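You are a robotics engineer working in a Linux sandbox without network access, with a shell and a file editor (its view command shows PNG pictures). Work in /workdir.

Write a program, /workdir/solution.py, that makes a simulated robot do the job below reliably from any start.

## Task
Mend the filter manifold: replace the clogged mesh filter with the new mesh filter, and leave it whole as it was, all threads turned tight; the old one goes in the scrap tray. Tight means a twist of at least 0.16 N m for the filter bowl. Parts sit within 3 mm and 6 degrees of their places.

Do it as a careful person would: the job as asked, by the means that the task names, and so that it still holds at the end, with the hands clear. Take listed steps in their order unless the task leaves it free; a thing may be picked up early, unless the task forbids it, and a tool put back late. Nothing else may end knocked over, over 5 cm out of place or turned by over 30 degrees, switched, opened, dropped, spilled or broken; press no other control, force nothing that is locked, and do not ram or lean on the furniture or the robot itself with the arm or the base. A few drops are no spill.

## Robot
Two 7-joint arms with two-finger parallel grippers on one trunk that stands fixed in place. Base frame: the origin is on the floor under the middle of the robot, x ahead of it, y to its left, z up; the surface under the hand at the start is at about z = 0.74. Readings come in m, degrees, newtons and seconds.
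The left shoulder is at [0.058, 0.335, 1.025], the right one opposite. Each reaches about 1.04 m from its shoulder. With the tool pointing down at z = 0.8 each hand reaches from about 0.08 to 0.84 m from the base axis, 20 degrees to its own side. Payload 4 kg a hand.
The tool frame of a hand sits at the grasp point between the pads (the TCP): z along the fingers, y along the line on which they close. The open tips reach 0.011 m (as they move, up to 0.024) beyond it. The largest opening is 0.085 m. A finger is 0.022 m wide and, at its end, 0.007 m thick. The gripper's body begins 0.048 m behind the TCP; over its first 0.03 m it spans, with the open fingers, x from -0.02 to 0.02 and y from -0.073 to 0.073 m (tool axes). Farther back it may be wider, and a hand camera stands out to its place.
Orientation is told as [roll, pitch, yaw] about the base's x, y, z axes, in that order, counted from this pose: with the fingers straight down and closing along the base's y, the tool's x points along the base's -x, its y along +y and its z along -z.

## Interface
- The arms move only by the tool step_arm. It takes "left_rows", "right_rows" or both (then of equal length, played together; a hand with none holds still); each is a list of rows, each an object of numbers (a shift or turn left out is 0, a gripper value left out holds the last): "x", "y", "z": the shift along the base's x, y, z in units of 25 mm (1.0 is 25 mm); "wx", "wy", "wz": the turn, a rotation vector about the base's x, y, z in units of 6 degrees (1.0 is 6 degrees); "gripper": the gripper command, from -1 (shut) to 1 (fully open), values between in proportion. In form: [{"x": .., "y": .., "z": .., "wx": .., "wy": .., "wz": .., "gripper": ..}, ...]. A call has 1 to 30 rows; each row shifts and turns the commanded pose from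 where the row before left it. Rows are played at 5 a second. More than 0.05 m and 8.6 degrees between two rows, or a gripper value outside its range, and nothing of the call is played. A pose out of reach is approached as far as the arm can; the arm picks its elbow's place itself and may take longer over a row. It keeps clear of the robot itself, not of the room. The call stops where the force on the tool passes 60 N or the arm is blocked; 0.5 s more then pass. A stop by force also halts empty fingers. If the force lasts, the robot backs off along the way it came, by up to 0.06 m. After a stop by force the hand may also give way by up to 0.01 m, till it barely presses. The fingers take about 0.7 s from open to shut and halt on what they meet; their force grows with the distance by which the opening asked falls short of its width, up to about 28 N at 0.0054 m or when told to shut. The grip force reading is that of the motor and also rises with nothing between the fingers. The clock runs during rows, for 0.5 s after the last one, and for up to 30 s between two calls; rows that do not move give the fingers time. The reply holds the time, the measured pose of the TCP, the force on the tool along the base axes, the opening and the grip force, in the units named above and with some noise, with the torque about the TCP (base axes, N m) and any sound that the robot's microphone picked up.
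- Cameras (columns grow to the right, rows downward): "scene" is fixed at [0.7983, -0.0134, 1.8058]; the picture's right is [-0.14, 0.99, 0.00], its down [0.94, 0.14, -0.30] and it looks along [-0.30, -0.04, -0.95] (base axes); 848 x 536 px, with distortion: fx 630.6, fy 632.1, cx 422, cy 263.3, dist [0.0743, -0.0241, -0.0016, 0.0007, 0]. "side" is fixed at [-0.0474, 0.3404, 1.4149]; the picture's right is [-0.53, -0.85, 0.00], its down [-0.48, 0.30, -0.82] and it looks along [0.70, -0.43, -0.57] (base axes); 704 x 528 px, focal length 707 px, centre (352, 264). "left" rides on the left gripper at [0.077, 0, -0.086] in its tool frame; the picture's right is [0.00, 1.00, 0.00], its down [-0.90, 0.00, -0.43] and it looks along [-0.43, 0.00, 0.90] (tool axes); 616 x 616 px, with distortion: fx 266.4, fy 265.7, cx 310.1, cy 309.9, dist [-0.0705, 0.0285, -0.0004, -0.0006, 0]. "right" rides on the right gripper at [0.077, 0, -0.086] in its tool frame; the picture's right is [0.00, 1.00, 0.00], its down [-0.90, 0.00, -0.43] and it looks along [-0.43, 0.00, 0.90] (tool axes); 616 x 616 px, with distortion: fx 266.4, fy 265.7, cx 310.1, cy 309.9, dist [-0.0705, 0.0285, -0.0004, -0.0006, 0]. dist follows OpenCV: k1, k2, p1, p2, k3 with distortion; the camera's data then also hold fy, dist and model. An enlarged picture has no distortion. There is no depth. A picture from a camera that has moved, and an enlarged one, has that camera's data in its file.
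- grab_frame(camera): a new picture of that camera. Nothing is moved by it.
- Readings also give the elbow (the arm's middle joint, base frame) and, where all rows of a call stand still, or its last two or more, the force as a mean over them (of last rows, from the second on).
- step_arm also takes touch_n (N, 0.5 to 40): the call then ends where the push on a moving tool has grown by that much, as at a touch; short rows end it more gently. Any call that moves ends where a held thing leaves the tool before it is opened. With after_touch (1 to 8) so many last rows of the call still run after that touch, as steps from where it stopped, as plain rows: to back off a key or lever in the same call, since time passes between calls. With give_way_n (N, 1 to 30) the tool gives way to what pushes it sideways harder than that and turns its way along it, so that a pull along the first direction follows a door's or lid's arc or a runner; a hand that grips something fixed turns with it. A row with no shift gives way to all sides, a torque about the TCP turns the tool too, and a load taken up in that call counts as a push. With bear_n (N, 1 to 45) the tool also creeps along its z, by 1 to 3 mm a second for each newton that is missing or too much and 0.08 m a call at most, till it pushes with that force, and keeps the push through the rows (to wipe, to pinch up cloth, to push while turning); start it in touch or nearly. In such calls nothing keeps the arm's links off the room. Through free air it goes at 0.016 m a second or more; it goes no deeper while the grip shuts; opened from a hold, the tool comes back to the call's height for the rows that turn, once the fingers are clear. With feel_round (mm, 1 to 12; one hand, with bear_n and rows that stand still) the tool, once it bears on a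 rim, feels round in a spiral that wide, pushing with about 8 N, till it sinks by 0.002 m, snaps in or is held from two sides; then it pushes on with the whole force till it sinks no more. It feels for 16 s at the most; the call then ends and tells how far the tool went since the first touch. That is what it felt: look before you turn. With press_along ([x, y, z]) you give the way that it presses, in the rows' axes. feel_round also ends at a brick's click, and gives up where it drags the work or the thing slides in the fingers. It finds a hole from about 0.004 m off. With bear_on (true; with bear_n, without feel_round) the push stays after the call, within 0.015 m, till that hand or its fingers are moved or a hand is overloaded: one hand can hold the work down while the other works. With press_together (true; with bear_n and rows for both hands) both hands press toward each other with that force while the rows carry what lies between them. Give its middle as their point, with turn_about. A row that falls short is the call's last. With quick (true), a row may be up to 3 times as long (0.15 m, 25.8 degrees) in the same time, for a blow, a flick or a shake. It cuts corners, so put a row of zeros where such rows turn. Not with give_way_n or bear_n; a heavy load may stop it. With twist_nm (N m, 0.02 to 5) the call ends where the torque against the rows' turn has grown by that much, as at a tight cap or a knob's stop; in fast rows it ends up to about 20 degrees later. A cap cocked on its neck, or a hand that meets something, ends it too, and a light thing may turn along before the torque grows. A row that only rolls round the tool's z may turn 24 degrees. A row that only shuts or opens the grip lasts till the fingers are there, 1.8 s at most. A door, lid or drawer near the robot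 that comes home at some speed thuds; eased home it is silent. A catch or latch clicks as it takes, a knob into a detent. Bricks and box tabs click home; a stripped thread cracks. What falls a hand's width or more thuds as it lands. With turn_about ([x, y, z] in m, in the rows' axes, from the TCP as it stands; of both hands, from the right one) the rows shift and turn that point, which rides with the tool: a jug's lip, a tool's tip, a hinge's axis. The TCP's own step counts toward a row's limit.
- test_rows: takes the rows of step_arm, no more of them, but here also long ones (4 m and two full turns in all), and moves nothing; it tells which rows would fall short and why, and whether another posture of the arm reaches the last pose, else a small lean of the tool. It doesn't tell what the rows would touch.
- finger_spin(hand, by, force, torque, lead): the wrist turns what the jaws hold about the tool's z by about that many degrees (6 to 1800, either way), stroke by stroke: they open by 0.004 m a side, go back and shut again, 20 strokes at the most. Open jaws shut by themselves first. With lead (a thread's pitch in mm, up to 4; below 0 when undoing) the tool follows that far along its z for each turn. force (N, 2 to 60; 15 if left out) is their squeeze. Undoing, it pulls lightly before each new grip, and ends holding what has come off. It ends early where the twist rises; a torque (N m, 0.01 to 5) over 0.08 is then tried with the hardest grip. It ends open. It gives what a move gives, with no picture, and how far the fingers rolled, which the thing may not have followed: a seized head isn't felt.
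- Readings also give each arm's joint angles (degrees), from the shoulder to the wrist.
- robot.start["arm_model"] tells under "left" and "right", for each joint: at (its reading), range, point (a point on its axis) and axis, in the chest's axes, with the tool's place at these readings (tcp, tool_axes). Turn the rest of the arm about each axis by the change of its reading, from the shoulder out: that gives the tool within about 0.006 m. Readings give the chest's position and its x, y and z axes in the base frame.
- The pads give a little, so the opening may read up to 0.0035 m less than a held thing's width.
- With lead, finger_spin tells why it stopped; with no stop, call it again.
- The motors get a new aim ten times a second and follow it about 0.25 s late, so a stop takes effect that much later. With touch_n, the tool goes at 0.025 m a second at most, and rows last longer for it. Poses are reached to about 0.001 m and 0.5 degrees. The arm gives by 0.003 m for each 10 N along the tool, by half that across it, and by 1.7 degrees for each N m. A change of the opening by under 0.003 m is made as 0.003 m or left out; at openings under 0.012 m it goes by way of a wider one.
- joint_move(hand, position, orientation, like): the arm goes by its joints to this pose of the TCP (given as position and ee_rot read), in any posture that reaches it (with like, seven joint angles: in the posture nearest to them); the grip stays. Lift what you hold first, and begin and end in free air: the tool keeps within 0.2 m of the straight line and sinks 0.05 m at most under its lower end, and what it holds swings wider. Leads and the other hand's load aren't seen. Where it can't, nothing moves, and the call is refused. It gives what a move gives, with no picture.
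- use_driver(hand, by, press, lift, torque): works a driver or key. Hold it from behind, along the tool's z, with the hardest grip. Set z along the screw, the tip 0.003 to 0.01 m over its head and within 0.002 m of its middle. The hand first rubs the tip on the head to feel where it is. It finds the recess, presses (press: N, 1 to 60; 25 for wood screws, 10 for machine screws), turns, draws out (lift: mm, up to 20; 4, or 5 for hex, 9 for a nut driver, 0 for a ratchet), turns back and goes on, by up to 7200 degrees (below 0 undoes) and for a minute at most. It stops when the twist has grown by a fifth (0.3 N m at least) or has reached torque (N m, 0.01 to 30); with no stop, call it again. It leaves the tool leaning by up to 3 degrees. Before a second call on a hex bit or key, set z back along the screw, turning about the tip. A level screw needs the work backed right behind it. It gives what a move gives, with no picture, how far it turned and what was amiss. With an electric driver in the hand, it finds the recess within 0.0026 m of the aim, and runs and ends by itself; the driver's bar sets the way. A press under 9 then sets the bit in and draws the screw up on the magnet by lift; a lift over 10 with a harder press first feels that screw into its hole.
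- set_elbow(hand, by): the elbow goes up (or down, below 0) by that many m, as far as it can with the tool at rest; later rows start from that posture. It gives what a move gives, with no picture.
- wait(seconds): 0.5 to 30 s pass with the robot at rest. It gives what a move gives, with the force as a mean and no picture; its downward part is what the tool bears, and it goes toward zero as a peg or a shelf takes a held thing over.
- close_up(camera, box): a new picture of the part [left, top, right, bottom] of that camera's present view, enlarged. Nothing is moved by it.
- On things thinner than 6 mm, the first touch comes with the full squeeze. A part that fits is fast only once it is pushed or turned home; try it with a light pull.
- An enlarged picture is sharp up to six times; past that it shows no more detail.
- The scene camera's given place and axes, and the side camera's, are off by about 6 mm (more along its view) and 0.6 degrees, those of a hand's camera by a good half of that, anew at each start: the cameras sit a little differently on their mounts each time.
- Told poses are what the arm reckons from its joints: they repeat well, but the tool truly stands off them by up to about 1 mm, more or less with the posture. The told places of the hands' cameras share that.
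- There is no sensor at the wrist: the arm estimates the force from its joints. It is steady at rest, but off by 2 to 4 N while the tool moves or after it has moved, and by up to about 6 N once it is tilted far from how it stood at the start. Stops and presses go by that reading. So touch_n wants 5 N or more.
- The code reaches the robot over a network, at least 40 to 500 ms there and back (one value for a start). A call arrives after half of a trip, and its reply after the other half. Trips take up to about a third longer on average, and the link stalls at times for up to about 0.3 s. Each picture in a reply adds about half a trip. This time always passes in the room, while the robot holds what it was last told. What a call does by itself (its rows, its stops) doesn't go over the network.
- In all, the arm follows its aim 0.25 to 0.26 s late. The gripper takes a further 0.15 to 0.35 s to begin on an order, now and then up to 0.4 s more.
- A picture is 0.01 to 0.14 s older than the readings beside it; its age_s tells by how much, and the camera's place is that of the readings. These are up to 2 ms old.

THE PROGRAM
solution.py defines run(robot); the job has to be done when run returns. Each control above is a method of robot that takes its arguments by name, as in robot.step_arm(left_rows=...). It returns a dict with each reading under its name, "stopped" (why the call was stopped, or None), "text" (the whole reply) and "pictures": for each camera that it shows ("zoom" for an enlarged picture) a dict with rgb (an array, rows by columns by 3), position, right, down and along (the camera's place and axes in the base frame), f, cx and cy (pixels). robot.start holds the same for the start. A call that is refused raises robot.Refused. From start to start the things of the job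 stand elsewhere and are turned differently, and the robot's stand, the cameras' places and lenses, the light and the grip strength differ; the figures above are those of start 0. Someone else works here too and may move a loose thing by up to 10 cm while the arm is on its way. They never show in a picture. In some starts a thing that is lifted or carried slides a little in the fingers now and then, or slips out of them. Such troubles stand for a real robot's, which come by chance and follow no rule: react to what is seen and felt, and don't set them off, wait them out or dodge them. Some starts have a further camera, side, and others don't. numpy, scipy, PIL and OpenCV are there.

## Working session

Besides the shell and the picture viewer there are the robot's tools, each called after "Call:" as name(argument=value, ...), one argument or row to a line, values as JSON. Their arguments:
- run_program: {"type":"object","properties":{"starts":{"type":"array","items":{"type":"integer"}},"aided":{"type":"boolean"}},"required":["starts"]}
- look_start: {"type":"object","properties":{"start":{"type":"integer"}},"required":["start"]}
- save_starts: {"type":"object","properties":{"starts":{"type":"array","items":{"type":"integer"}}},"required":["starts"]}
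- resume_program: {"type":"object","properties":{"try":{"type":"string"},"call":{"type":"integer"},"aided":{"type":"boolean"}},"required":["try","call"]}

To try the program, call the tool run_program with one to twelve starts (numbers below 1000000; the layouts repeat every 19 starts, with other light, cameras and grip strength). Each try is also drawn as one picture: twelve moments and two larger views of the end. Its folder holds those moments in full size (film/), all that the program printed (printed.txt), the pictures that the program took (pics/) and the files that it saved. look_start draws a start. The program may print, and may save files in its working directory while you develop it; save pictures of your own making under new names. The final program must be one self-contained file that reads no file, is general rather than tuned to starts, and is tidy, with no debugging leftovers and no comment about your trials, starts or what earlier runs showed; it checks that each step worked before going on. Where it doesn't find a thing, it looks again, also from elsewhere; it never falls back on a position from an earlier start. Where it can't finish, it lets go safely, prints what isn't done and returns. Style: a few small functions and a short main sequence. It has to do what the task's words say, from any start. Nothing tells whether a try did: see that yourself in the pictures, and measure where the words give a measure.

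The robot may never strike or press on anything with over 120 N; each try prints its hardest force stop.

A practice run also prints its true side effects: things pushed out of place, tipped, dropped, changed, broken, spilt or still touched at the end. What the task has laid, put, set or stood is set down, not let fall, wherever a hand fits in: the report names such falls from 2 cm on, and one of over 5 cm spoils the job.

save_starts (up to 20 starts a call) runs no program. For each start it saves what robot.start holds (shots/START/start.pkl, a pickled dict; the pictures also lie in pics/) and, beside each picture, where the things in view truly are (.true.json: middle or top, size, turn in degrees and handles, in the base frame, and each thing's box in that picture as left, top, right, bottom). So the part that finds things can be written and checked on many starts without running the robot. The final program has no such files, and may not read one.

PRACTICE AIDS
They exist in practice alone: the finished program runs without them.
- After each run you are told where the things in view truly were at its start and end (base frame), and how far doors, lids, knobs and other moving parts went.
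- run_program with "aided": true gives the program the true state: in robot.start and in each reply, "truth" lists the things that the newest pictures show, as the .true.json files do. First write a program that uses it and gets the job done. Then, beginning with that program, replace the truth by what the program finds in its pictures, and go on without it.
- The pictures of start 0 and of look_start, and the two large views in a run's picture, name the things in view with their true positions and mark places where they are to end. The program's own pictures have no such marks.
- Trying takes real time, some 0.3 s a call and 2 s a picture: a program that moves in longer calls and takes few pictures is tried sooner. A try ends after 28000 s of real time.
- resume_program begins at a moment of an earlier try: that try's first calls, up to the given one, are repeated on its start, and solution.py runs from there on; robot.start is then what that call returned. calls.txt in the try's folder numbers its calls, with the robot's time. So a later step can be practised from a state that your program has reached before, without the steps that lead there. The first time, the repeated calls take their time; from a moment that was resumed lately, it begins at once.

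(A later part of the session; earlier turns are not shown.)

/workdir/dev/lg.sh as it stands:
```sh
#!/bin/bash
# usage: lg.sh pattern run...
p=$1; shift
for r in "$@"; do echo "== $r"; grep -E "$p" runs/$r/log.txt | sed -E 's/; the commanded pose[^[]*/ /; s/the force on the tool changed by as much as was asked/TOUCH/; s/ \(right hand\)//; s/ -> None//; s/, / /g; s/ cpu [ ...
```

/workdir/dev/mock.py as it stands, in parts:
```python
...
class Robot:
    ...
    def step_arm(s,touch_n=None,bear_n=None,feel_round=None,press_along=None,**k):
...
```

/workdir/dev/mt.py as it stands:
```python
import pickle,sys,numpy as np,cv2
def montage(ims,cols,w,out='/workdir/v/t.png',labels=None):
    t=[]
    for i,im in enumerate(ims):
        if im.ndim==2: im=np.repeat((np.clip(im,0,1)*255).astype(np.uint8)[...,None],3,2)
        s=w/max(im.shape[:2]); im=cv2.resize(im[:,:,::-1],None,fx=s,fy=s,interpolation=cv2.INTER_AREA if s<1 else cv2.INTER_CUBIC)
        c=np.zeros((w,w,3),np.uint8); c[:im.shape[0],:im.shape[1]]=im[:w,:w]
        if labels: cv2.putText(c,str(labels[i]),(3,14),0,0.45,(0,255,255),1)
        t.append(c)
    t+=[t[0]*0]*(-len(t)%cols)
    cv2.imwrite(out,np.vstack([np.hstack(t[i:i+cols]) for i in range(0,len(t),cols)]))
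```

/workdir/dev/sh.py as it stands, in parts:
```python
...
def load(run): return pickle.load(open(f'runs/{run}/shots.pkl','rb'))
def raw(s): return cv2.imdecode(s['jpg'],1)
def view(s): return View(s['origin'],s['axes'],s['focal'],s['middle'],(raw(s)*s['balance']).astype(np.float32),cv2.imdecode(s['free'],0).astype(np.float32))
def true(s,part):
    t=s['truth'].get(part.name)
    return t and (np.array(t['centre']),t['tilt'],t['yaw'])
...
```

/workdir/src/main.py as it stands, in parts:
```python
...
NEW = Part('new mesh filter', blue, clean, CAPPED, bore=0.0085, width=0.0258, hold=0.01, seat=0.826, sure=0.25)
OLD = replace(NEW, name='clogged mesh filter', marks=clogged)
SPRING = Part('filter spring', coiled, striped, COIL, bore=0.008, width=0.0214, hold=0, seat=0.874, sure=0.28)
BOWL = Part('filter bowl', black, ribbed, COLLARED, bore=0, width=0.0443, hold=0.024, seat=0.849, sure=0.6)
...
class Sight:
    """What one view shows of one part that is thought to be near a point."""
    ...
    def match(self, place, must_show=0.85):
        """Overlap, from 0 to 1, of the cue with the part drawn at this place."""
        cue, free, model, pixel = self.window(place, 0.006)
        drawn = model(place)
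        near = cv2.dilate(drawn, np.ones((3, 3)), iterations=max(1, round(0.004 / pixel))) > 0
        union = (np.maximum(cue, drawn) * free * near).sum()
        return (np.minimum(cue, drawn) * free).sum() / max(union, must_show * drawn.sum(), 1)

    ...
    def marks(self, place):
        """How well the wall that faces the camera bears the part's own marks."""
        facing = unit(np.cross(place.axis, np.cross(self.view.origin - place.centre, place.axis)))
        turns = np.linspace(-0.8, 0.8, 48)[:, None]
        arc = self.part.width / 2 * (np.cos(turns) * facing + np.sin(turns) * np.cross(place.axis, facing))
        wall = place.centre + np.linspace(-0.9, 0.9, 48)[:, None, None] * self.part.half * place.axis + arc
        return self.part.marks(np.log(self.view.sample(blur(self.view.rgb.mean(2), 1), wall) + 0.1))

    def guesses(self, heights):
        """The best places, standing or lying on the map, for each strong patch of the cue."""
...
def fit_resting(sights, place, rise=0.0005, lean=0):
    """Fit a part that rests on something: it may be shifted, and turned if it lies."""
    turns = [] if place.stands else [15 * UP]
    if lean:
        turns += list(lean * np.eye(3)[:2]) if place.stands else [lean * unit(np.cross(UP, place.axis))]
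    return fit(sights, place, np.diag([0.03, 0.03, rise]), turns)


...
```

View /workdir/runs/011_start20/film.png

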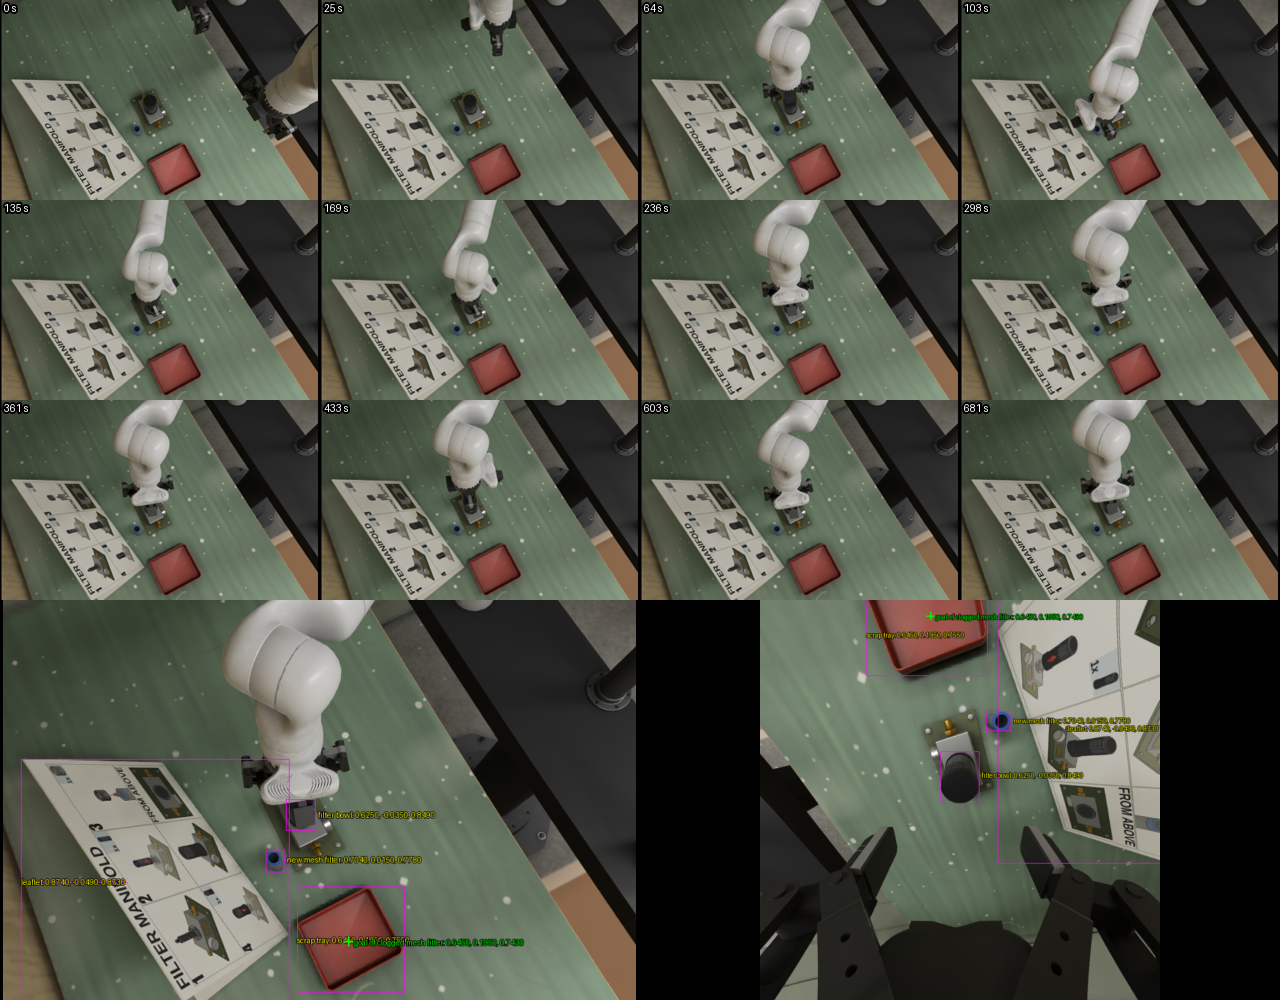

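```bash
cd /workdir && W=170 dev/lg.sh 'STOP|DROP|pick|OFFSET' 011_start20 | sed -n '2,40p'; cat > solution.py <<'EOF'
import numpy as np, cv2
def show(tag, r):
    print(tag, r['stopped'], r['right_position'], r['right_ee_rot'], r['right_contact_force'], r['right_torque'], r['right_finger_gap'], r['right_joint angles'], r['right_elbow'])
def truth(robot):
    r = robot.grab_frame(camera='right')
    print('   ', [(t['name'], t['centre'], t['tilt'], t['yaw']) for t in r.get('truth', []) if 'centre' in t and 'filter' in t['name'] and 'new' not in t['name']])
def run(robot):
    show('start', robot.start); truth(robot)
    for i in range(9):
        r = robot.step_arm(right_rows=[{'z': 0.4}]); show(i, r); truth(robot)
EOF
```

```text
222/517 pick bowl ([.6257 -.0355 .8801 . .],0.0683,[.4757 -.0955 .74],315,0) gap 0.0448
 STOP 6: the held thing left the tool [.6249 -.0352 .9438] [-1.2 0.8 -1.3] 0.11
253/584 pick bowl ([.6257 -.0355 .8801 255 .],0.0683,[.4757 -.0955 .74],255,0) gap 0.0448
 STOP 9: the arm was blocked [.6249 -.0404 .9153] [-0.7 0.8 -2.8] 0.06
 STOP 7: the arm was blocked [.6244 -.0422 .9191] [1.2 1.1 -4.1] 0.14
 STOP 3: TOUCH [.6234 -.0418 .918] [0.5 0.2 -1.3] 0.07
291/672 pick bowl ([.6257 -.0355 .8801 255 .],0.0683,[.4757 -.0955 .74],255,0) gap 0.0436
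 STOP 9: the arm was blocked [.6243 -.0422 .9146] [-1.9 0.7 -2.7] 0.05
DROP filter bowl ([0.625 -0.035 0.849] 0 -35.0)
 STOP step_arm INJECTED drop of filter bowl [.6236 -.0419 .9914] [-0.7 3.1 0.8] 0.14
336/774 pick bowl ([.6257 -.0355 .8801 255 .],0.0683,[.4757 -.0955 .74],255,0) gap 0.0444
DROP filter bowl ([0.625 -0.035 0.849] 0 -31.0)
 STOP step_arm INJECTED drop of filter bowl [.6249 -.0414 .916] [8.9 2.4 0.6] -0.04
 STOP 7: the arm was blocked [.6238 -.0444 .9204] [1.8 1.7 -3.4] 0.07
 STOP 3: TOUCH [.6227 -.0439 .9193] [1.1 1.0 0.4] 0.09
381/879 pick bowl ([.6257 -.0355 .8801 255 .],0.0683,[.4757 -.0955 .74],255,0) gap 0.0436
 STOP 9: the arm was blocked [.6242 -.042 .9111] [-0.9 0.4 -3.1] 0.16
DROP filter bowl ([0.625 -0.035 0.849] 0 -30.0)
 STOP step_arm INJECTED drop of filter bowl [.6238 -.0422 .9559] [-0.7 0.7 -1.4] 0.05
418/966 pick bowl ([.6257 -.0355 .8801 255 .],0.0683,[.4757 -.0955 .74],255,0) gap 0.0436
 STOP 9: the arm was blocked [.6243 -.0423 .9129] [-4.4 1.8 -4.4] 0.23
 STOP 7: the arm was blocked [.6239 -.0435 .9182] [-3.5 1.6 -6.6] 0.09
 STOP 3: TOUCH [.623 -.0432 .9169] [-3.8 -0.5 -3.0] 0.06
457/1054 pick bowl ([.6257 -.0355 .8801 255 .],0.0683,[.4757 -.0955 .74],255,0) gap 0.0436
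 STOP 9: the arm was blocked [.6243 -.0425 .9152] [2.0 -0.8 -1.2] -0.03
 STOP 7: the arm was blocked [.6239 -.0435 .9182] [2.5 1.5 -2.3] 0.12
 STOP 3: TOUCH [.6227 -.0429 .9171] [-1.2 0.2 -1.6] 0.06
494/1141 pick bowl ([.6257 -.0355 .8801 255 .],0.0683,[.4757 -.0955 .74],255,0) gap 0.0436
 STOP 10: the arm was blocked [.6243 -.042 .9155] [-0.5 0.2 -2.1] 0.22
 STOP 7: the arm was blocked [.6241 -.0429 .9189] [0.9 1.1 -3.0] -0.11
 STOP 3: TOUCH [.6233 -.0425 .9175] [0.1 0.6 -0.2] 0.09
534/1224 pick bowl ([.6257 -.0355 .8801 255 .],0.0683,[.4757 -.0955 .74],255,0) gap 0.0436
 STOP 10: the arm was blocked [.6242 -.042 .9153] [0.3 1.6 -3.0] 0.13
 STOP 7: the arm was blocked [.6238 -.0435 .9197] [0.0 0.4 -4.1] 0.08
 STOP 3: TOUCH [.623 -.0429 .9186] [-1.6 -0.7 -2.6] 0.03
572/1305 pick bowl ([.6257 -.0355 .8801 255 .],0.0683,[.4757 -.0955 .74],255,0) gap 0.0436
 STOP 10: the arm was blocked [.6241 -.0423 .9138] [-2.1 0.6 -4.7] 0.16
 STOP 7: the arm was blocked [.6241 -.0431 .9179] [0.9 -0.1 -4.7] 0.06
 STOP 3: TOUCH [.6232 -.0426 .9166] [-1.2 0.2 -1.1] 0.03
```

Call:
resume_program(
  try="011_start20",
  call=127,
  aided=true,
)

```text
start 20: the program ran to its end; ended at 307 s after 19 calls; force stops 0; side effects: mf bowl is still touched; picture: runs/012_start20/film.png
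truly, at the start (base frame, m): new mesh filter middle [0.704, 0.015, 0.778], turned 133.0 degrees; filter bowl middle [0.625, -0.035, 0.841], turned -90.0 degrees; scrap tray top [0.645, 0.195, 0.743], turned -90.0 degrees; scrap tray middle [0.645, 0.195, 0.755], turned -90.0 degrees
truly, at the end (base frame, m): new mesh filter middle [0.704, 0.015, 0.778], turned 133.0 degrees; filter bowl middle [0.625, -0.035, 0.849], turned -30.0 degrees; scrap tray top [0.645, 0.195, 0.743], turned -90.0 degrees; leaflet middle [0.874, -0.049, 0.873], turned -79.0 degrees; scrap tray middle [0.645, 0.195, 0.755], turned -90.0 degrees
start None [0.6251, -0.0352, 0.8803] [-0.3, 0.0, -104.9] [-0.5, -0.7, 1.6] [0.02, -0.21, 0.18] 0.0436 [13.1, 58.6, -40.2, 52.1, 33.9, 78.9, 30.8] [0.409, -0.256, 1.247]
    [('filter bowl', [0.625, -0.035, 0.849], 0, -31.0)]
0 None [0.6251, -0.0352, 0.8803] [-0.3, -0.1, -104.9] [2.9, 2.0, -12.9] [0.07, -0.44, 0.16] 0.0436 [13.2, 58.6, -40.1, 52.1, 33.9, 79.0, 30.8] [0.4089, -0.255, 1.2481]
    [('filter bowl', [0.625, -0.035, 0.849], 0, -31.0)]
1 None [0.6248, -0.0368, 0.8862] [-0.5, -0.4, -104.9] [1.7, 2.2, -19.3] [-0.13, -0.55, -0.07] 0.0436 [13.3, 58.4, -40.0, 51.1, 33.6, 80.3, 31.2] [0.408, -0.2538, 1.249]
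    [('filter bowl', [0.625, -0.035, 0.849], 0, -30.0)]
2 None [0.6244, -0.0373, 0.8883] [-0.6, -0.7, -105.0] [3.3, 2.3, -21.2] [-0.23, -0.73, -0.01] 0.0432 [13.6, 58.5, -39.9, 50.4, 33.6, 81.1, 31.3] [0.4079, -0.2532, 1.2479]
    [('filter bowl', [0.625, -0.035, 0.849], 0, -30.0)]
3 None [0.6243, -0.0381, 0.8929] [-0.7, -1.1, -105.0] [4.0, 4.7, -18.9] [-0.56, -0.8, 0.07] 0.0432 [13.8, 58.3, -39.8, 49.8, 33.5, 82.0, 31.5] [0.4071, -0.2521, 1.2489]
    [('filter bowl', [0.625, -0.035, 0.849], 0, -30.0)]
4 stopped in row 1 (right hand): the arm was blocked; the commanded pose is now the measured one [0.6241, -0.0389, 0.8982] [-0.4, -1.4, -105.1] [-1.0, 1.7, -0.5] [-0.55, -0.36, 0.06] 0.0436 [14.3, 58.0, -39.1, 49.1, 33.1, 82.8, 31.7] [0.4049, -0.249, 1.2511]
    [('filter bowl', [0.625, -0.035, 0.849], 0, -30.0)]
5 None [0.6241, -0.0388, 0.8983] [-0.5, -1.6, -105.0] [2.4, 3.9, -12.9] [-0.53, -0.54, 0.05] 0.0432 [14.4, 58.0, -39.0, 48.9, 33.0, 83.1, 31.8] [0.4052, -0.248, 1.2509]
    [('filter bowl', [0.625, -0.035, 0.849], 0, -30.0)]
6 None [0.6242, -0.0393, 0.8999] [-0.7, -2.0, -105.0] [4.6, 5.5, -18.7] [-0.45, -0.69, 0.08] 0.0432 [14.8, 58.2, -38.8, 48.0, 33.0, 84.0, 32.1] [0.4049, -0.246, 1.25]
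    [('filter bowl', [0.625, -0.035, 0.849], 0, -30.0)]
7 None [0.624, -0.0401, 0.9038] [-0.8, -2.4, -105.1] [6.4, 4.4, -20.1] [-0.51, -0.14, 0.13] 0.0436 [15.1, 58.2, -38.6, 47.2, 33.0, 85.1, 32.2] [0.405, -0.2442, 1.25]
    [('filter bowl', [0.625, -0.035, 0.849], 0, -30.0)]
8 None [0.6237, -0.0414, 0.9132] [-1.3, -2.4, -105.1] [4.7, 2.9, -21.2] [-0.59, -0.64, -0.01] 0.0436 [15.2, 58.0, -38.7, 45.5, 32.5, 87.0, 33.0] [0.404, -0.2441, 1.2509]
    [('filter bowl', [0.625, -0.035, 0.849], 0, -30.0)]
```

```bash
cd /workdir && cat > dev/nt.sh <<'EOF'
#!/bin/bash
# log without successful travels, from the unscrew on
for r in "$@"; do W=${W:-190} dev/lg.sh . $r | awk '/^==/{print} / unscrew/{on=1} on && (!/ travel / || /EXC/) && !/ lower .*-> -?0\.000/ && !/ (let_go|recover|pick) /' ; done
EOF
chmod +x dev/nt.sh; dev/nt.sh 011_start21 011_start25; W=200 dev/lg.sh travel 011_start21 | tail -4;  W=200 dev/lg.sh travel 011_start25 | tail -4; W=200 dev/lg.sh travel 011_start24 | tail -4
```

```text
== 011_start21
202/498 unscrew 
202/502 choose bowl set aside -> (right,([.5251 -.0357 .8801 345 .],0.0683,[.4051 -.2157 .74],345,0)) 
208 glance bowl #15 match 0.88 marks 1.00 err [ 0.1 -0.7 0. ] tilt 0/0
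DROP filter bowl ([0.525 -0.035 0.849] 0 -30.0)
 STOP step_arm INJECTED drop of filter bowl [.5249 -.0348 .9887] [0.9 -1.4 -2.6] -0.1
221 travel [.4048 -.2157 .8444 345 -.1] -> EXC the filter bowl slipped out [.5249 -.0348 .9887 -15 -.2] gap 0.0000 F[0.9 -1.4 -2.6] j[5 50 -66 66 44 89 104]
221/544 set_down [.4051 -.2157 .74] 345 0 -> EXC the filter bowl slipped out 
 seat belief #17 0.88 err [ 0.1 -0.7 0. ] tilt 0/0
233 find_again bowl [.5249 -.0348 .9887] 
233/572 choose bowl set aside -> (right,([.5251 -.0357 .8801 255 .],0.0683,[.4051 -.2157 .74],255,0)) 
238 glance bowl #18 match 0.89 marks 1.00 err [ 0.1 -0.7 0. ] tilt 0/0
253 check_grip #19 P([-.0003 .0002 .033]|[-. -. -1.000]) match 0.98 err [-0.2 -2. -0.6] tilt 0/1
 STOP 6: TOUCH [.405 -.2157 .8254] [0.8 0.7 -4.0] 0.07
262 glance bowl #20 match 0.94 marks 1.00 err [ 0.6 -0.3 -0. ] tilt 0/0
262/641 set_down [.4051 -.2157 .74] 255 0 
262/646 choose spring set aside -> (right,([.5251 -.0357 .8906 255 .],0.0454,[.3751 -.0057 .74],255,0)) 
273 glance spring #21 match 0.65 marks 1.00 err [ 0.1 -0.7 0. ] tilt 0/0
DROP filter spring ([0.422 -0.014 0.75] 0 -90.0)
 STOP step_arm INJECTED drop of filter spring [.3898 -.0086 .8079] [0.3 0.9 -2.6] -0.03
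285 travel [.375 -.0057 .7866 255 .2] -> EXC the filter spring slipped out [.3898 -.0086 .8079 -105 -.1] gap 0.0000 F[0.3 0.9 -2.6] j[19 45 -40 101 38 48 -2]
285/695 set_down [.3751 -.0057 .74] 255 0 -> EXC the filter spring slipped out 
 seat belief #23 0.15 
 recognise #62 P([.4187 -.2397 .7507]|[.38 .92 .]) belief 0.21 [(0.42 1.0) (0.01 0.16) (0.0 0.3) (0.01 0.07)] 
 recognise #66 P([.4206 -.258 .7511]|[.73 .68 .]) belief 0.31 [(0.62 1.0) (0.0 0.53) (0.0 1.0) (0.0 0.41)] 
689 travel [.1235 .3483 .9937 34 20] -> EXC the hand did not get there [.1465 .2119 .9977 16 16] gap 0.0852 F[0.2 -0.5 1.4] j[62 41 -53 75 48 82 80]
689 find spring [.3898 -.0086 .8079] -> EXC the hand did not get there 
689 find_again spring [.3898 -.0086 .8079] -> EXC the hand did not get there 
== 011_start25
210/508 unscrew 
210/511 choose bowl set aside -> (right,([.6251 -.0364 .8801 . .],0.0683,[.4751 -.0964 .74],315,0)) 
216 glance bowl #19 match 0.89 marks 1.00 err [ 0.1 -1.4 0. ] tilt 0/0
DROP filter bowl ([0.625 -0.035 0.849] 0 -47.0)
 STOP step_arm INJECTED drop of filter bowl [.6239 -.0376 .9883] [-0.2 0.0 -1.7] -0.06
228 travel [.4747 -.096 .8451 315 .4] -> EXC the filter bowl slipped out [.6239 -.0376 .9883 .0997 .2] gap 0.0000 F[-0.2 0.0 -1.7] j[12 59 -63 39 51 99 134]
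228/552 set_down [.4751 -.0964 .74] 315 0 -> EXC the filter bowl slipped out 
 seat belief #21 0.85 err [ 0.1 -1.4 0. ] tilt 0/0
240 find_again bowl [.6239 -.0376 .9883] 
240/583 choose bowl set aside -> (right,([.6251 -.0364 .8801 255 .],0.0683,[.4751 -.0964 .74],255,0)) 
246 glance bowl #22 match 0.89 marks 1.00 err [ 0.1 -1.4 0. ] tilt 0/0
260 check_grip #23 P([.0002 .0009 .0319]|[. . -1.000]) match 0.97 err [ 0.6 -1.8 -0.3] tilt 0/1
 STOP 7: TOUCH [.4744 -.0962 .8246] [0.4 0.1 -3.1] 0.11
269 glance bowl #24 match 0.86 marks 1.00 err [-0.3 -1.2 -0.2] tilt 0/0
269/656 set_down [.4751 -.0964 .74] 255 0 
269/659 choose spring set aside -> (right,([.6251 -.0364 .8906 255 .],0.0454,[.4751 -.2164 .74],240,0)) 
276 glance spring -> EXC the filter spring is not at its place #25 match 0.51 marks 0.25 err [ 4.1 -3.4 0. ] tilt 0/0
 seat belief #27 0.21 err [ 4.1 -3.4 0. ] tilt 0/0
 recognise #32 P([.7042 -.0655 .7503]|[. . 1.000]) belief 0.31 [(0.63 1.0) (0.0 0.0) (0.0 0.0) (0.0 0.12)] 
 recognise #36 P([.6261 -.0371 .8087]|[-.3 -.62 .73]) belief 0.47 [(0.37 0.4) (0.52 0.83) (0.63 0.59) (0.46 0.0)] err [ 5.1 -4.1 -65.3] tilt 43/0
 recognise #41 P([.624 .1315 .7189]|[-.22 .97 -.]) belief 0.15 [(0.16 1.0) (0.15 1.0) (0.03 1.0) (0.05 0.88)] 
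 recognise #63 P([.622 -.0344 .8021]|[-.3 .87 -.39]) belief 0.37 [(0.31 0.31) (0.49 0.79) (0.55 0.13) (0.64 0.15)] err [ 1. -1.4 -71.9] tilt 113/0
 recognise #68 P([.7387 .1706 .7312]|[-.24 -.6 .76]) belief 0.03 [(0.0 0.38) (0.0 0.38) (0.0 0.38) (0.14 0.0)] 
 recognise #78 P([.2727 .0478 .7471]|[.97 .26 .]) belief 0.20 [(0.1 0.76) (0.22 1.0) (0.1 0.35) (0.18 1.0)] 
 recognise #144 P([.1849 -.3539 .7434]|[.53 .53 .66]) belief 0.06 [(0.08 0.0) (0.15 0.3)] 
946 travel [.2272 .3938 .9738 25 30] -> EXC the hand did not get there [.2125 .3408 1.003 29 14] gap 0.0853 F[-0.2 0.1 -2.6] j[-91 -53 -148 36 -16 84 138]
946 find spring [.6253 -.0359 .9259] -> EXC the hand did not get there 
946 find_again spring [.6253 -.0359 .9259] -> EXC the hand did not get there 
668 travel [.45 -.4 1.010 -54 .] [.4497 -.3996 1.009 -55 .3] gap 0.0852 F[0.8 1.1 -1.9] j[-27 16 -22 97 6 69 129]
676 travel [.3244 .347 .9937 35 20] [.3238 .3464 .9932 35 20] gap 0.0852 F[0.0 -1.1 -1.1] j[63 56 -40 38 48 81 128]
682 travel [.25 -.4 1.010 -64 .] [.25 -.4007 1.010 -64 -.4] gap 0.0852 F[2.5 1.1 -2.2] j[-11 -12 8 124 1 68 135]
689 travel [.1235 .3483 .9937 34 20] -> EXC the hand did not get there [.1465 .2119 .9977 16 16] gap 0.0852 F[0.2 -0.5 1.4] j[62 41 -53 75 48 82 80]
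930 travel [.8427 -.3681 .9738 -37 30] [.8424 -.3681 .9735 -37 30] gap 0.0853 F[-0.8 0.5 -2.6] j[-9 65 -60 36 78 80 120]
936 travel [.2295 -.3865 1.006 -51 -10] [.2298 -.3859 1.006 -51 -10] gap 0.0853 F[0.0 0.3 -0.8] j[-96 45 -121 122 27 86 93]
943 travel [.2091 .327 1.006 29 10] [.2086 .3278 1.007 29 10] gap 0.0853 F[0.3 2.1 -1.6] j[-93 -52 -150 35 -17 88 139]
946 travel [.2272 .3938 .9738 25 30] -> EXC the hand did not get there [.2125 .3408 1.003 29 14] gap 0.0853 F[-0.2 0.1 -2.6] j[-91 -53 -148 36 -16 84 138]
478 travel [.25 -.2 1.010 -10 .] [.2495 -.2 1.010 -10 .1] gap 0.0852 F[0.3 -0.7 -1.4] j[-64 21 -116 120 20 71 109]
486 travel [.3989 .4146 .9468 29 40] [.3988 .4135 .9463 30 40] gap 0.0852 F[-0.7 -0.8 -1.0] j[-96 -61 -144 43 -6 50 138]
492 travel [.2 .25 1.010 31 .] [.2001 .25 1.008 31 -.6] gap 0.0852 F[0.6 -0.3 -1.4] j[-96 -44 -154 50 -18 90 147]
496 travel [.2272 .3938 .9738 25 30] -> EXC the hand did not get there [.2109 .3085 .9974 29 12] gap 0.0852 F[1.8 -1.2 -1.8] j[-90 -48 -148 47 -16 80 140]
```

```bash
cd /workdir && cat > dev/t4.py <<'EOF'
import sys; sys.path.insert(0,'dev')
from sh import *
run,name,ids=sys.argv[1],sys.argv[2],list(map(int,sys.argv[3].split(',')))
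part={'s':SPRING,'n':NEW,'o':OLD,'b':BOWL}[name]; D=load(run); H=cv2.imdecode(D['fixtures'],-1).astype(np.float32)/1e4
ims=[]
for i in ids:
    s=D['shots'][i]; v=view(s); t0=time.time(); sg=Sight(part,v,s['args'][0]); G=list(sg.guesses(H)); t=true(s,part)
    print(i,s['caller'],np.round(s['pose'],2),'px %.2f'%(sg.pixel*1e3),'true',t,'cpu %.1f'%(time.time()-t0))
    im=raw(s).copy()
    for g in G:
        if sg.match(g)>.2:
            f=fit_resting([sg],g); print('    ',np.round(g.centre,3),np.round(g.axis,1),'m %.2f'%sg.match(g),'->',np.round(f.centre,3),'m %.2f marks %.2f'%(sg.match(f),sg.marks(f)))
    ims+=[im,sg.cue]
montage(ims,4,450)
EOF
python dev/t4.py 011_start21 s 24,25,26,27
```

```text
24 candidates [ 0.4   0.    1.01 -0.9  -0.1 ] px 0.42 true (array([ 0.422, -0.014,  0.75 ]), 0, -90.0) cpu 0.2
     [ 0.388 -0.122  0.75 ] [0. 0. 1.] m 0.38 -> [ 0.388 -0.109  0.75 ] m 0.71 marks 0.00
     [ 0.387 -0.122  0.751] [0. 1. 0.] m 0.48 -> [ 0.387 -0.108  0.751] m 0.85 marks 0.00
     [ 0.426 -0.013  0.75 ] [0. 0. 1.] m 0.50 -> [ 0.423 -0.013  0.75 ] m 0.64 marks 0.00
     [ 0.425 -0.013  0.751] [-0.5  0.9  0. ] m 0.45 -> [ 0.423 -0.013  0.751] m 0.46 marks 0.60
25 candidates [ 0.4   0.    1.01 -0.9  -0.1 ] px 0.43 true (array([ 0.422, -0.014,  0.75 ]), 0, -90.0) cpu 0.1
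     [ 0.387 -0.11   0.75 ] [0. 0. 1.] m 0.55 -> [ 0.387 -0.11   0.75 ] m 0.57 marks 0.00
     [ 0.387 -0.11   0.751] [-0.5  0.9  0. ] m 0.69 -> [ 0.387 -0.109  0.751] m 0.71 marks 0.09
     [ 0.423 -0.014  0.75 ] [0. 0. 1.] m 0.36 -> [ 0.424 -0.013  0.75 ] m 0.35 marks 0.00
     [ 0.423 -0.014  0.751] [-0.5  0.9  0. ] m 0.27 -> [ 0.425 -0.013  0.751] m 0.23 marks 0.36
26 candidates [ 0.4   0.    1.01 -0.9  -0.1 ] px 0.42 true (array([ 0.422, -0.014,  0.75 ]), 0, -90.0) cpu 0.3
     [ 0.388 -0.11   0.75 ] [0. 0. 1.] m 0.64 -> [ 0.388 -0.109  0.75 ] m 0.67 marks 0.00
     [ 0.388 -0.109  0.751] [-0.5  0.9  0. ] m 0.80 -> [ 0.387 -0.109  0.751] m 0.83 marks 0.00
     [ 0.425 -0.013  0.75 ] [0. 0. 1.] m 0.59 -> [ 0.423 -0.013  0.75 ] m 0.71 marks 0.00
     [ 0.425 -0.013  0.751] [-0.5  0.9  0. ] m 0.51 -> [ 0.423 -0.013  0.751] m 0.52 marks 0.56
27 candidates [ 0.4   0.    1.01 -0.9  -0.1 ] px 0.42 true (array([ 0.422, -0.014,  0.75 ]), 0, -90.0) cpu 0.1
     [0.474 0.209 0.75 ] [0. 0. 1.] m 0.49 -> [0.474 0.211 0.75 ] m 0.50 marks 0.00
     [0.474 0.208 0.751] [0. 1. 0.] m 0.54 -> [0.473 0.212 0.751] m 0.55 marks 0.00
     [ 0.425 -0.024  0.75 ] [0. 0. 1.] m 0.20 -> [ 0.423 -0.013  0.75 ] m 0.68 marks 0.00
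     [ 0.425 -0.024  0.751] [-0.3  1.   0. ] m 0.29 -> [ 0.426 -0.03   0.751] m 0.18 marks 1.00
```

View /workdir/v/t.png

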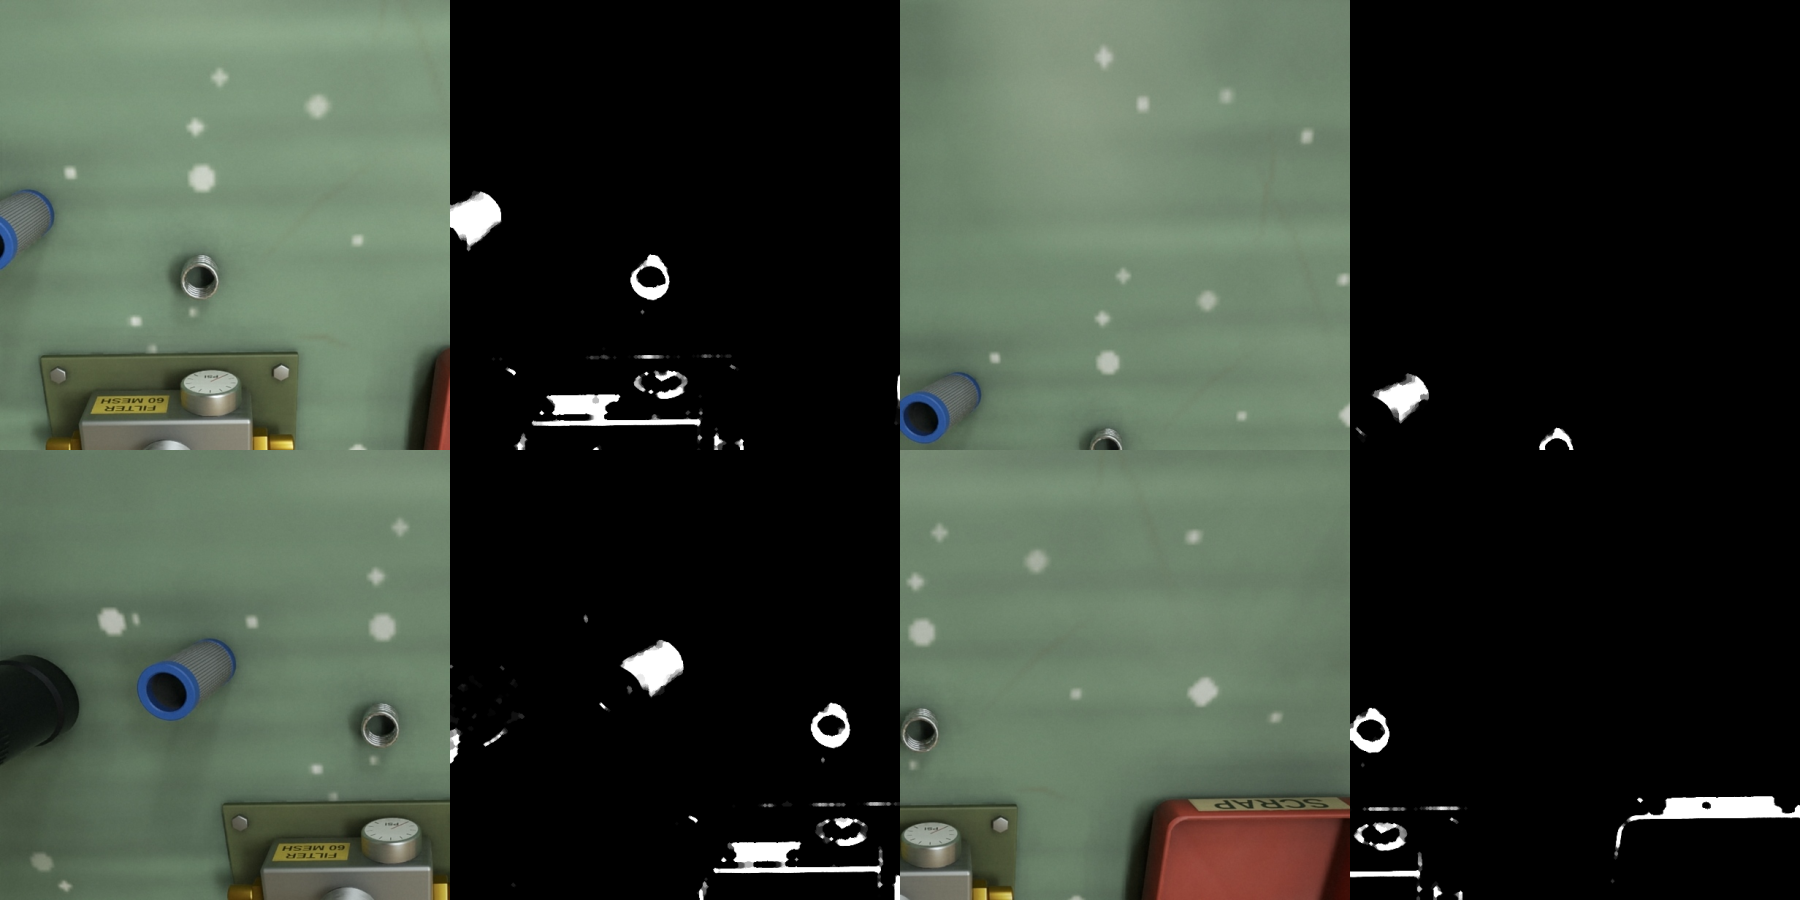

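```bash
cd /workdir && dev/nt.sh 011_start23 011_start27 011_start29 | grep -v -E "STOP [0-9]+: TOUCH|INJECTED|set_down .*slipped|travel.*slipped" | cut -c1-170; python - <<'EOF'
import cv2,numpy as np
ims=[cv2.imread(f'/workdir/runs/011_start{k}/film.png')[600:] for k in (23,27,29)]
cv2.imwrite('/workdir/v/t.png',np.vstack(ims))
EOF
```

```text
== 011_start23
185/450 unscrew 
185/453 choose bowl set aside -> (right,([.526 -.0848 .8801 330 .],0.0683,[.346 -.1748 .74],330,0)) 
191 glance bowl #15 match 0.90 marks 1.00 err [1. 0.2 0. ] tilt 0/0
197 lower [.526 -.0848 .8801 330 .] -> 5.164e-06 [.5256 -.0849 .8801 -30 .] gap 0.0684 F[1.5 1.2 0.5] j[-4 56 -66 82 51 75 85]
DROP filter bowl ([0.525 -0.085 0.849] 0 -31.0)
 seat belief #17 0.87 err [1. 0.2 0. ] tilt 0/0
215 find_again bowl [.5254 -.0849 .989] 
215/522 choose bowl set aside -> (right,([.526 -.0848 .8801 255 .],0.0683,[.346 -.1748 .74],255,0)) 
220 glance bowl #18 match 0.86 marks 1.00 err [1. 0.2 0. ] tilt 0/0
DROP filter bowl ([0.382 -0.149 0.797] 15 -31.0)
 seat belief #20 0.22 err [129. 66.2 56. ] tilt 0/0
 recognise #25 P([.3984 -.1503 .7931]|[. . 1.000]) belief 0.87 [(0.76 1.0) (0.83 1.0) (0.91 1.0) (0.75 1.0)] err [1.4 0.7 0.1] tilt 0/0
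276 find bowl [.3634 -.165 .8722] 
276 find_again bowl [.3634 -.165 .8722] 
 seat belief #27 0.55 err [1. 0.2 0. ] tilt 0/0
305 find_again spring [.526 -.0848 .] 
305/726 choose spring set aside -> (right,([.5263 -.0834 .8921 255 10],0.0454,[.286 -.1448 .74],255,0)) 
313 glance spring #28 match 0.71 marks 1.00 err [1. 0.2 0. ] tilt 0/0
326 check_grip #29 P([.0023 -.0003 .0197]|[-.18 . -.98]) match 0.94 err [ 0. 0. -0.8] tilt 0/0
330 lower [.2865 -.1437 .7698 255 10] -> -0.001484 [.2868 -.1436 .7683 -105 10] gap 0.0213 F[-1.3 -0.6 1.4] j[14 44 -43 126 52 43 -21]
335 glance spring #30 match 0.70 marks 1.00 err [ 0.6 0.5 -0.1] tilt 0/0
335/796 set_down [.286 -.1448 .74] 255 0 
341/807 find_tray 
341/809 choose clogged in the scrap tray -> (right,([.526 -.0848 .8444 315 .],0.0498,[.5457 .1448 .743],315,0)) 
347 glance clogged #32 match 0.68 marks 0.36 err [1. 0.2 0. ] tilt 0/0
353 lower [.526 -.0848 .8444 315 .] -> 1.331e-05 [.5264 -.0851 .8444 -45 -.1] gap 0.0501 F[-0.1 0.9 1.6] j[-4 59 -65 84 55 72 67]
361 check_grip #33 P([.0004 .0003 .019]|[. -. -1.000]) match 0.75 err [ 0.8 0.5 -0.6] tilt 0/0
365 lower [.5459 .1442 .8 315 -.2] -> -8.35e-05 [.5457 .1437 .7999 -45 -.3] gap 0.0255 F[1.0 1.3 2.3] j[29 74 -58 43 55 82 70]
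372 glance clogged #34 match 0.85 marks 0.38 err [ 1. 0.9 -1. ] tilt 0/0
372/885 set_down [.5457 .1448 .743] 315 0 
375/893 find_tray 
375/894 choose new on the manifold -> (right,([.4597 -.1312 .7971 . .],0.0498,[.526 -.0848 .788],330,0)) 
380 glance new #36 match 0.91 marks 1.00 err [0.6 1.2 0.7] tilt 0/0
388 lower [.4596 -.1308 .7971 . .] -> -0.001008 [.459 -.131 .7961 . -.1] gap 0.0501 F[-0.7 0.2 0.7] j[-11 60 -67 104 62 63 101]
DROP new mesh filter ([0.396 -0.107 0.753] 90 84.0)
 seat belief #38 0.00 err [130. 22.2 73. ] tilt 0/90
 recognise #43 P([.3964 -.1061 .7534]|[-1.000 .1 .]) belief 0.90 [(0.92 1.0) (0.87 1.0) (0.88 1.0) (0.55 0.0)] err [0.4 0.9 0.4] tilt 90/90
432 find new [.495 -.1066 .9499] 
432 find_again new [.495 -.1066 .9499] 
432/1026 choose new on the manifold -> EXC no hand can take the new mesh filter as it lies 
== 011_start27
196/499 unscrew 
196/503 choose bowl set aside -> (right,([.5755 .0151 .8801 . .],0.0683,[.4255 -.0749 .74],330,0)) 
201 glance bowl #15 match 0.89 marks 1.00 err [0.5 0.1 0. ] tilt 0/0
207 lower [.5755 .0151 .8801 . .] -> 5.164e-06 [.575 .0154 .8801 -.4 -.] gap 0.0683 F[0.9 -0.7 -1.3] j[13 61 -57 58 48 82 120]
DROP filter bowl ([0.419 0.177 0.764] 91 112.0)
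 seat belief #17 0.19 err [ 217.5 -287.9 85. ] tilt 0/91
 recognise #31 P([.3588 .303 .7627]|[-.87 -.49 -.]) belief 0.92 [(0.93 1.0) (0.91 1.0) (0.87 1.0) (0.86 1.0)] err [ 0.8 -0. -1.3] tilt 90/91
284 find bowl [.523 -.0164 .9605] 
284 find_again bowl [.523 -.0164 .9605] 
 seat belief #33 0.28 err [4.5 2.1 0. ] tilt 0/0
314 find_again spring [.5755 .0151 .] 
314/779 choose spring set aside -> (right,([.5755 .0151 .8906 255 .],0.0454,[.4255 -.0749 .74],255,0)) 
320 glance spring #34 match 0.55 marks 0.66 err [4.5 2.1 0. ] tilt 0/0
331 check_grip #35 P([-.0003 -.0001 .0132]|[-.01 -. -1.000]) match 0.89 err [0.5 3.4 3.2] tilt 0/0
335 lower [.4257 -.0746 .7632 255 .4] -> 0.003595 [.4259 -.0751 .7668 -105 .5] gap 0.0213 F[-0.3 0.6 0.3] j[10 49 -39 105 45 44 1]
341 glance spring #36 match 0.70 marks 1.00 err [ 0.7 -0.5 -0.1] tilt 0/0
341/848 set_down [.4255 -.0749 .74] 255 0 
347/860 find_tray 
347/864 choose clogged in the scrap tray -> (right,([.5741 .0154 .8443 345 10],0.0498,[.5707 .2206 .743],15,0)) 
354 glance clogged #38 match 0.54 marks 0.63 err [-0.5 0.1 0. ] tilt 0/0
DROP clogged mesh filter ([0.507 0.091 0.753] 90 -34.0)
 seat belief #40 0.00 err [ 68.5 -75.9 73. ] tilt 0/90
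 recognise #46 P([.507 .0922 .7539]|[-.56 -.83 .]) belief 0.78 [(0.86 0.56) (0.85 0.48) (0.76 1.0) (0.86 0.9)] err [-0. 1.2 0.9] tilt 90/90
406 find clogged [.5703 .1694 .8562] 
406 find_again clogged [.5703 .1694 .8562] 
406/1017 choose clogged in the scrap tray -> EXC no hand can take the clogged mesh filter as it lies 
== 011_start29
189/457 unscrew 
189/461 choose bowl set aside -> (right,([.6745 -.1367 .8801 345 .],0.0683,[.5245 -.1967 .74],300,0)) 
195 glance bowl #15 match 0.90 marks 1.00 err [-0.5 -1.7 0. ] tilt 0/0
200 lower [.6745 -.1367 .8801 345 .] -> 5.164e-06 [.6747 -.1367 .8801 -15 -.2] gap 0.0683 F[-1.6 -1.7 0.6] j[0 64 -55 49 47 84 126]
209 check_grip #16 P([. .0001 .0311]|[. . -1.000]) match 0.96 err [-0.1 0.4 1. ] tilt 0/1
212 lower [.5244 -.1968 .8241 300 -.0005] -> 0.001398 [.5242 -.1963 .8255 -60 .] gap 0.0437 F[-0.5 -2.3 -2.3] j[-12 48 -47 95 41 56 70]
217 glance bowl #17 match 0.92 marks 1.00 err [ 0.9 -1.5 0. ] tilt 0/0
217/533 set_down [.5245 -.1967 .74] 300 0 
217/537 choose spring set aside -> (right,([.6745 -.1367 .8906 300 .],0.0454,[.4645 -.1067 .74],300,0)) 
224 glance spring #18 match 0.65 marks 1.00 err [-0.5 -1.7 0. ] tilt 0/0
DROP filter spring ([0.595 -0.151 0.751] 90 120.0)
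 seat belief #20 0.12 err [ 79.5 14.3 123. ] tilt 0/90
 recognise #25 P([.5956 -.1519 .7514]|[.75 .66 .]) belief 0.82 [(0.87 1.0) (0.34 0.65) (0.78 1.0) (0.77 1.0)] err [ 0.6 -0.9 0.4] tilt 90/90
275 find spring [.5515 -.1195 .8617] 
275 find_again spring [.5515 -.1195 .8617] 
294/714 find_tray 
294/718 choose clogged in the scrap tray -> (right,([.6731 -.1363 .8443 345 10],0.0498,[.6703 .0941 .743],345,0)) 
302 glance clogged #27 match 0.62 marks 0.97 err [-0.5 -1.7 0. ] tilt 0/0
308 lower [.6731 -.1363 .8443 345 10] -> 4.073e-05 [.6716 -.1364 .8443 -15 10] gap 0.0500 F[-2.7 0.6 0.0] j[-4 64 -60 67 62 73 111]
DROP clogged mesh filter ([0.65 -0.014 0.753] 90 63.0)
 seat belief #29 0.00 err [ 24.5 -122.7 73. ] tilt 0/90
 recognise #36 P([.649 -.0153 .7539]|[-.89 .45 .]) belief 0.89 [(0.92 0.94) (0.84 1.0) (0.82 0.81) (0.89 1.0)] err [-1. -1.3 0.9] tilt 90/90
359 find clogged [.6703 -.0712 .9214] 
359 find_again clogged [.6703 -.0712 .9214] 
MOVED clogged mesh filter [-.0298 .001 .]
359/879 choose clogged in the scrap tray -> (right,([.6033 -.0062 .7622 153 -70],0.0358,[.6953 .094 .743],90,0)) 
373 glance clogged -> EXC the clogged mesh filter is not at its place #37 match 0.00 marks 0.79 err [-30.1 -3.1 0.8] tilt 90/90
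 seat belief #39 0.00 err [ 24.5 -122.7 73. ] tilt 0/90
 recognise #43 P([.6491 -.0153 .7539]|[-.89 .45 .]) belief 0.89 [(0.93 0.94) (0.83 1.0) (0.87 1.0) (0.81 1.0)] err [-0.9 -1.3 0.9] tilt 90/90
411 find clogged [.6032 -.0059 .884] P([.6199 -.0171 .7538]|[-.9 .44 .]) 
411 find_again clogged [.6032 -.0059 .884] 
411/1003 choose clogged in the scrap tray -> (right,([.6364 -.0089 .7696 333 30],0.0358,[.4645 -.2867 .74],315,0)) 
432 glance clogged #44 match 0.96 marks 1.00 err [ 0. -0.7 0.8] tilt 90/90
DROP clogged mesh filter ([0.589 -0.018 0.753] 90 -42.0)
 seat belief #46 0.00 err [ 85.5 -118.7 73. ] tilt 0/90
 recognise #53 P([.5888 -.0192 .7538]|[.68 .74 -.]) belief 0.88 [(0.89 0.84) (0.89 0.72) (0.9 1.0) (0.88 0.97)] err [-0.2 -1.2 0.8] tilt 90/90
489 find clogged [.5882 -.0958 .8891] 
489 find_again clogged [.5882 -.0958 .8891] 
489/1178 choose clogged in the scrap tray -> (left,([.5992 -.0078 .7688 47 -40],0.0498,[.4645 -.1067 .74],15,0)) 
534/1263 calibrate [ 0.2 -1.3 3.6] [0.04 0.02 0.19]
539 glance clogged #59 match 0.86 marks 1.00 err [2. 2. 0.8] tilt 90/90
556 check_grip #60 P([.0038 .0001 .0232]|[-.68 -. -.73]) match 0.76 err [-0.4 -0.3 -0.3] tilt 7/0
 STOP 6 (left hand): TOUCH [.4518 -.1105 .7991] [-1.5 -0.6 -0.8] 0.03
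561 lower [.4519 -.1102 .7975 15 43] -> 0.001575 [.4518 -.1105 .7991 15 43] gap 0.0255 F[-1.5 -0.6 -0.8] j[43 65 -48 88 91 83 41]
567 glance clogged #61 match 0.94 marks 1.00 err [ 0.4 1.3 -0.1] tilt 0/0
567/1339 set_down [.4645 -.1067 .74] 15 0 
567/1342 choose clogged in the scrap tray -> (right,([.4606 -.1044 .7961 300 10],0.0498,[.6703 .0941 .743],345,0)) 
581 glance clogged #62 match 0.94 marks 0.48 err [ 0.4 -0.8 -0.1] tilt 0/0
596 check_grip #63 P([.0017 -. .0199]|[-.17 -. -.99]) match 0.71 err [ 0.8 -0.7 -1.5] tilt 1/1
600 lower [.6687 .0946 .8009 345 10] -> -9.414e-05 [.6693 .0945 .8008 -15 10] gap 0.0262 F[-0.1 -1.5 -2.1] j[29 78 -56 26 64 83 114]
605 glance clogged #64 match 0.89 marks 0.57 err [ 0.6 -0.6 -1. ] tilt 0/0
605/1426 set_down [.6703 .0941 .743] 345 0 
609/1434 find_tray 
609/1436 choose new on the manifold -> (right,([.6014 -.119 .7977 330 .],0.0498,[.6745 -.1367 .788],330,0)) 
616 glance new #66 match 0.92 marks 1.00 err [-0. -0.4 1.4] tilt 0/0
629 check_grip #67 P([.0002 .0002 .0191]|[. . -1.000]) match 0.92 err [-0.6 0.1 1.7] tilt 0/0
638 lower [.6746 -.137 .8451 330 -.1] -> 0.001197 [.6745 -.1361 .8463 -30 -.2] gap 0.0259 F[-1.0 2.3 1.1] j[-1 67 -59 52 53 82 108]
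643 glance new #68 match 0.73 marks 1.00 err [-0.5 -0.7 0. ] tilt 0/0
643/1517 set_down [.6745 -.1367 .788] 330 0 
643/1519 choose spring on the manifold -> (right,([.5926 -.1545 .767 -138 .],0.0314,[.6745 -.1367 .864],315,0)) 
651 glance spring #69 match 0.85 marks 1.00 err [ 0.6 -3. 0.3] tilt 90/90
 seat belief #71 0.11 err [ 79.5 14.3 123. ] tilt 0/90
 recognise #75 P([.5954 -.1527 .7513]|[-.8 -.6 .]) belief 0.83 [(0.83 1.0) (0.83 1.0) (0.77 1.0) (0.84 1.0)] err [ 0.4 -1.7 0.3] tilt 90/90
685 find spring [.5925 -.1541 .8883] P([.5956 -.154 .7513]|[-.89 -.45 .]) 
685 find_again spring [.5925 -.1541 .8883] 
685/1619 choose spring on the manifold -> EXC no hand can take the filter spring as it lies 
```

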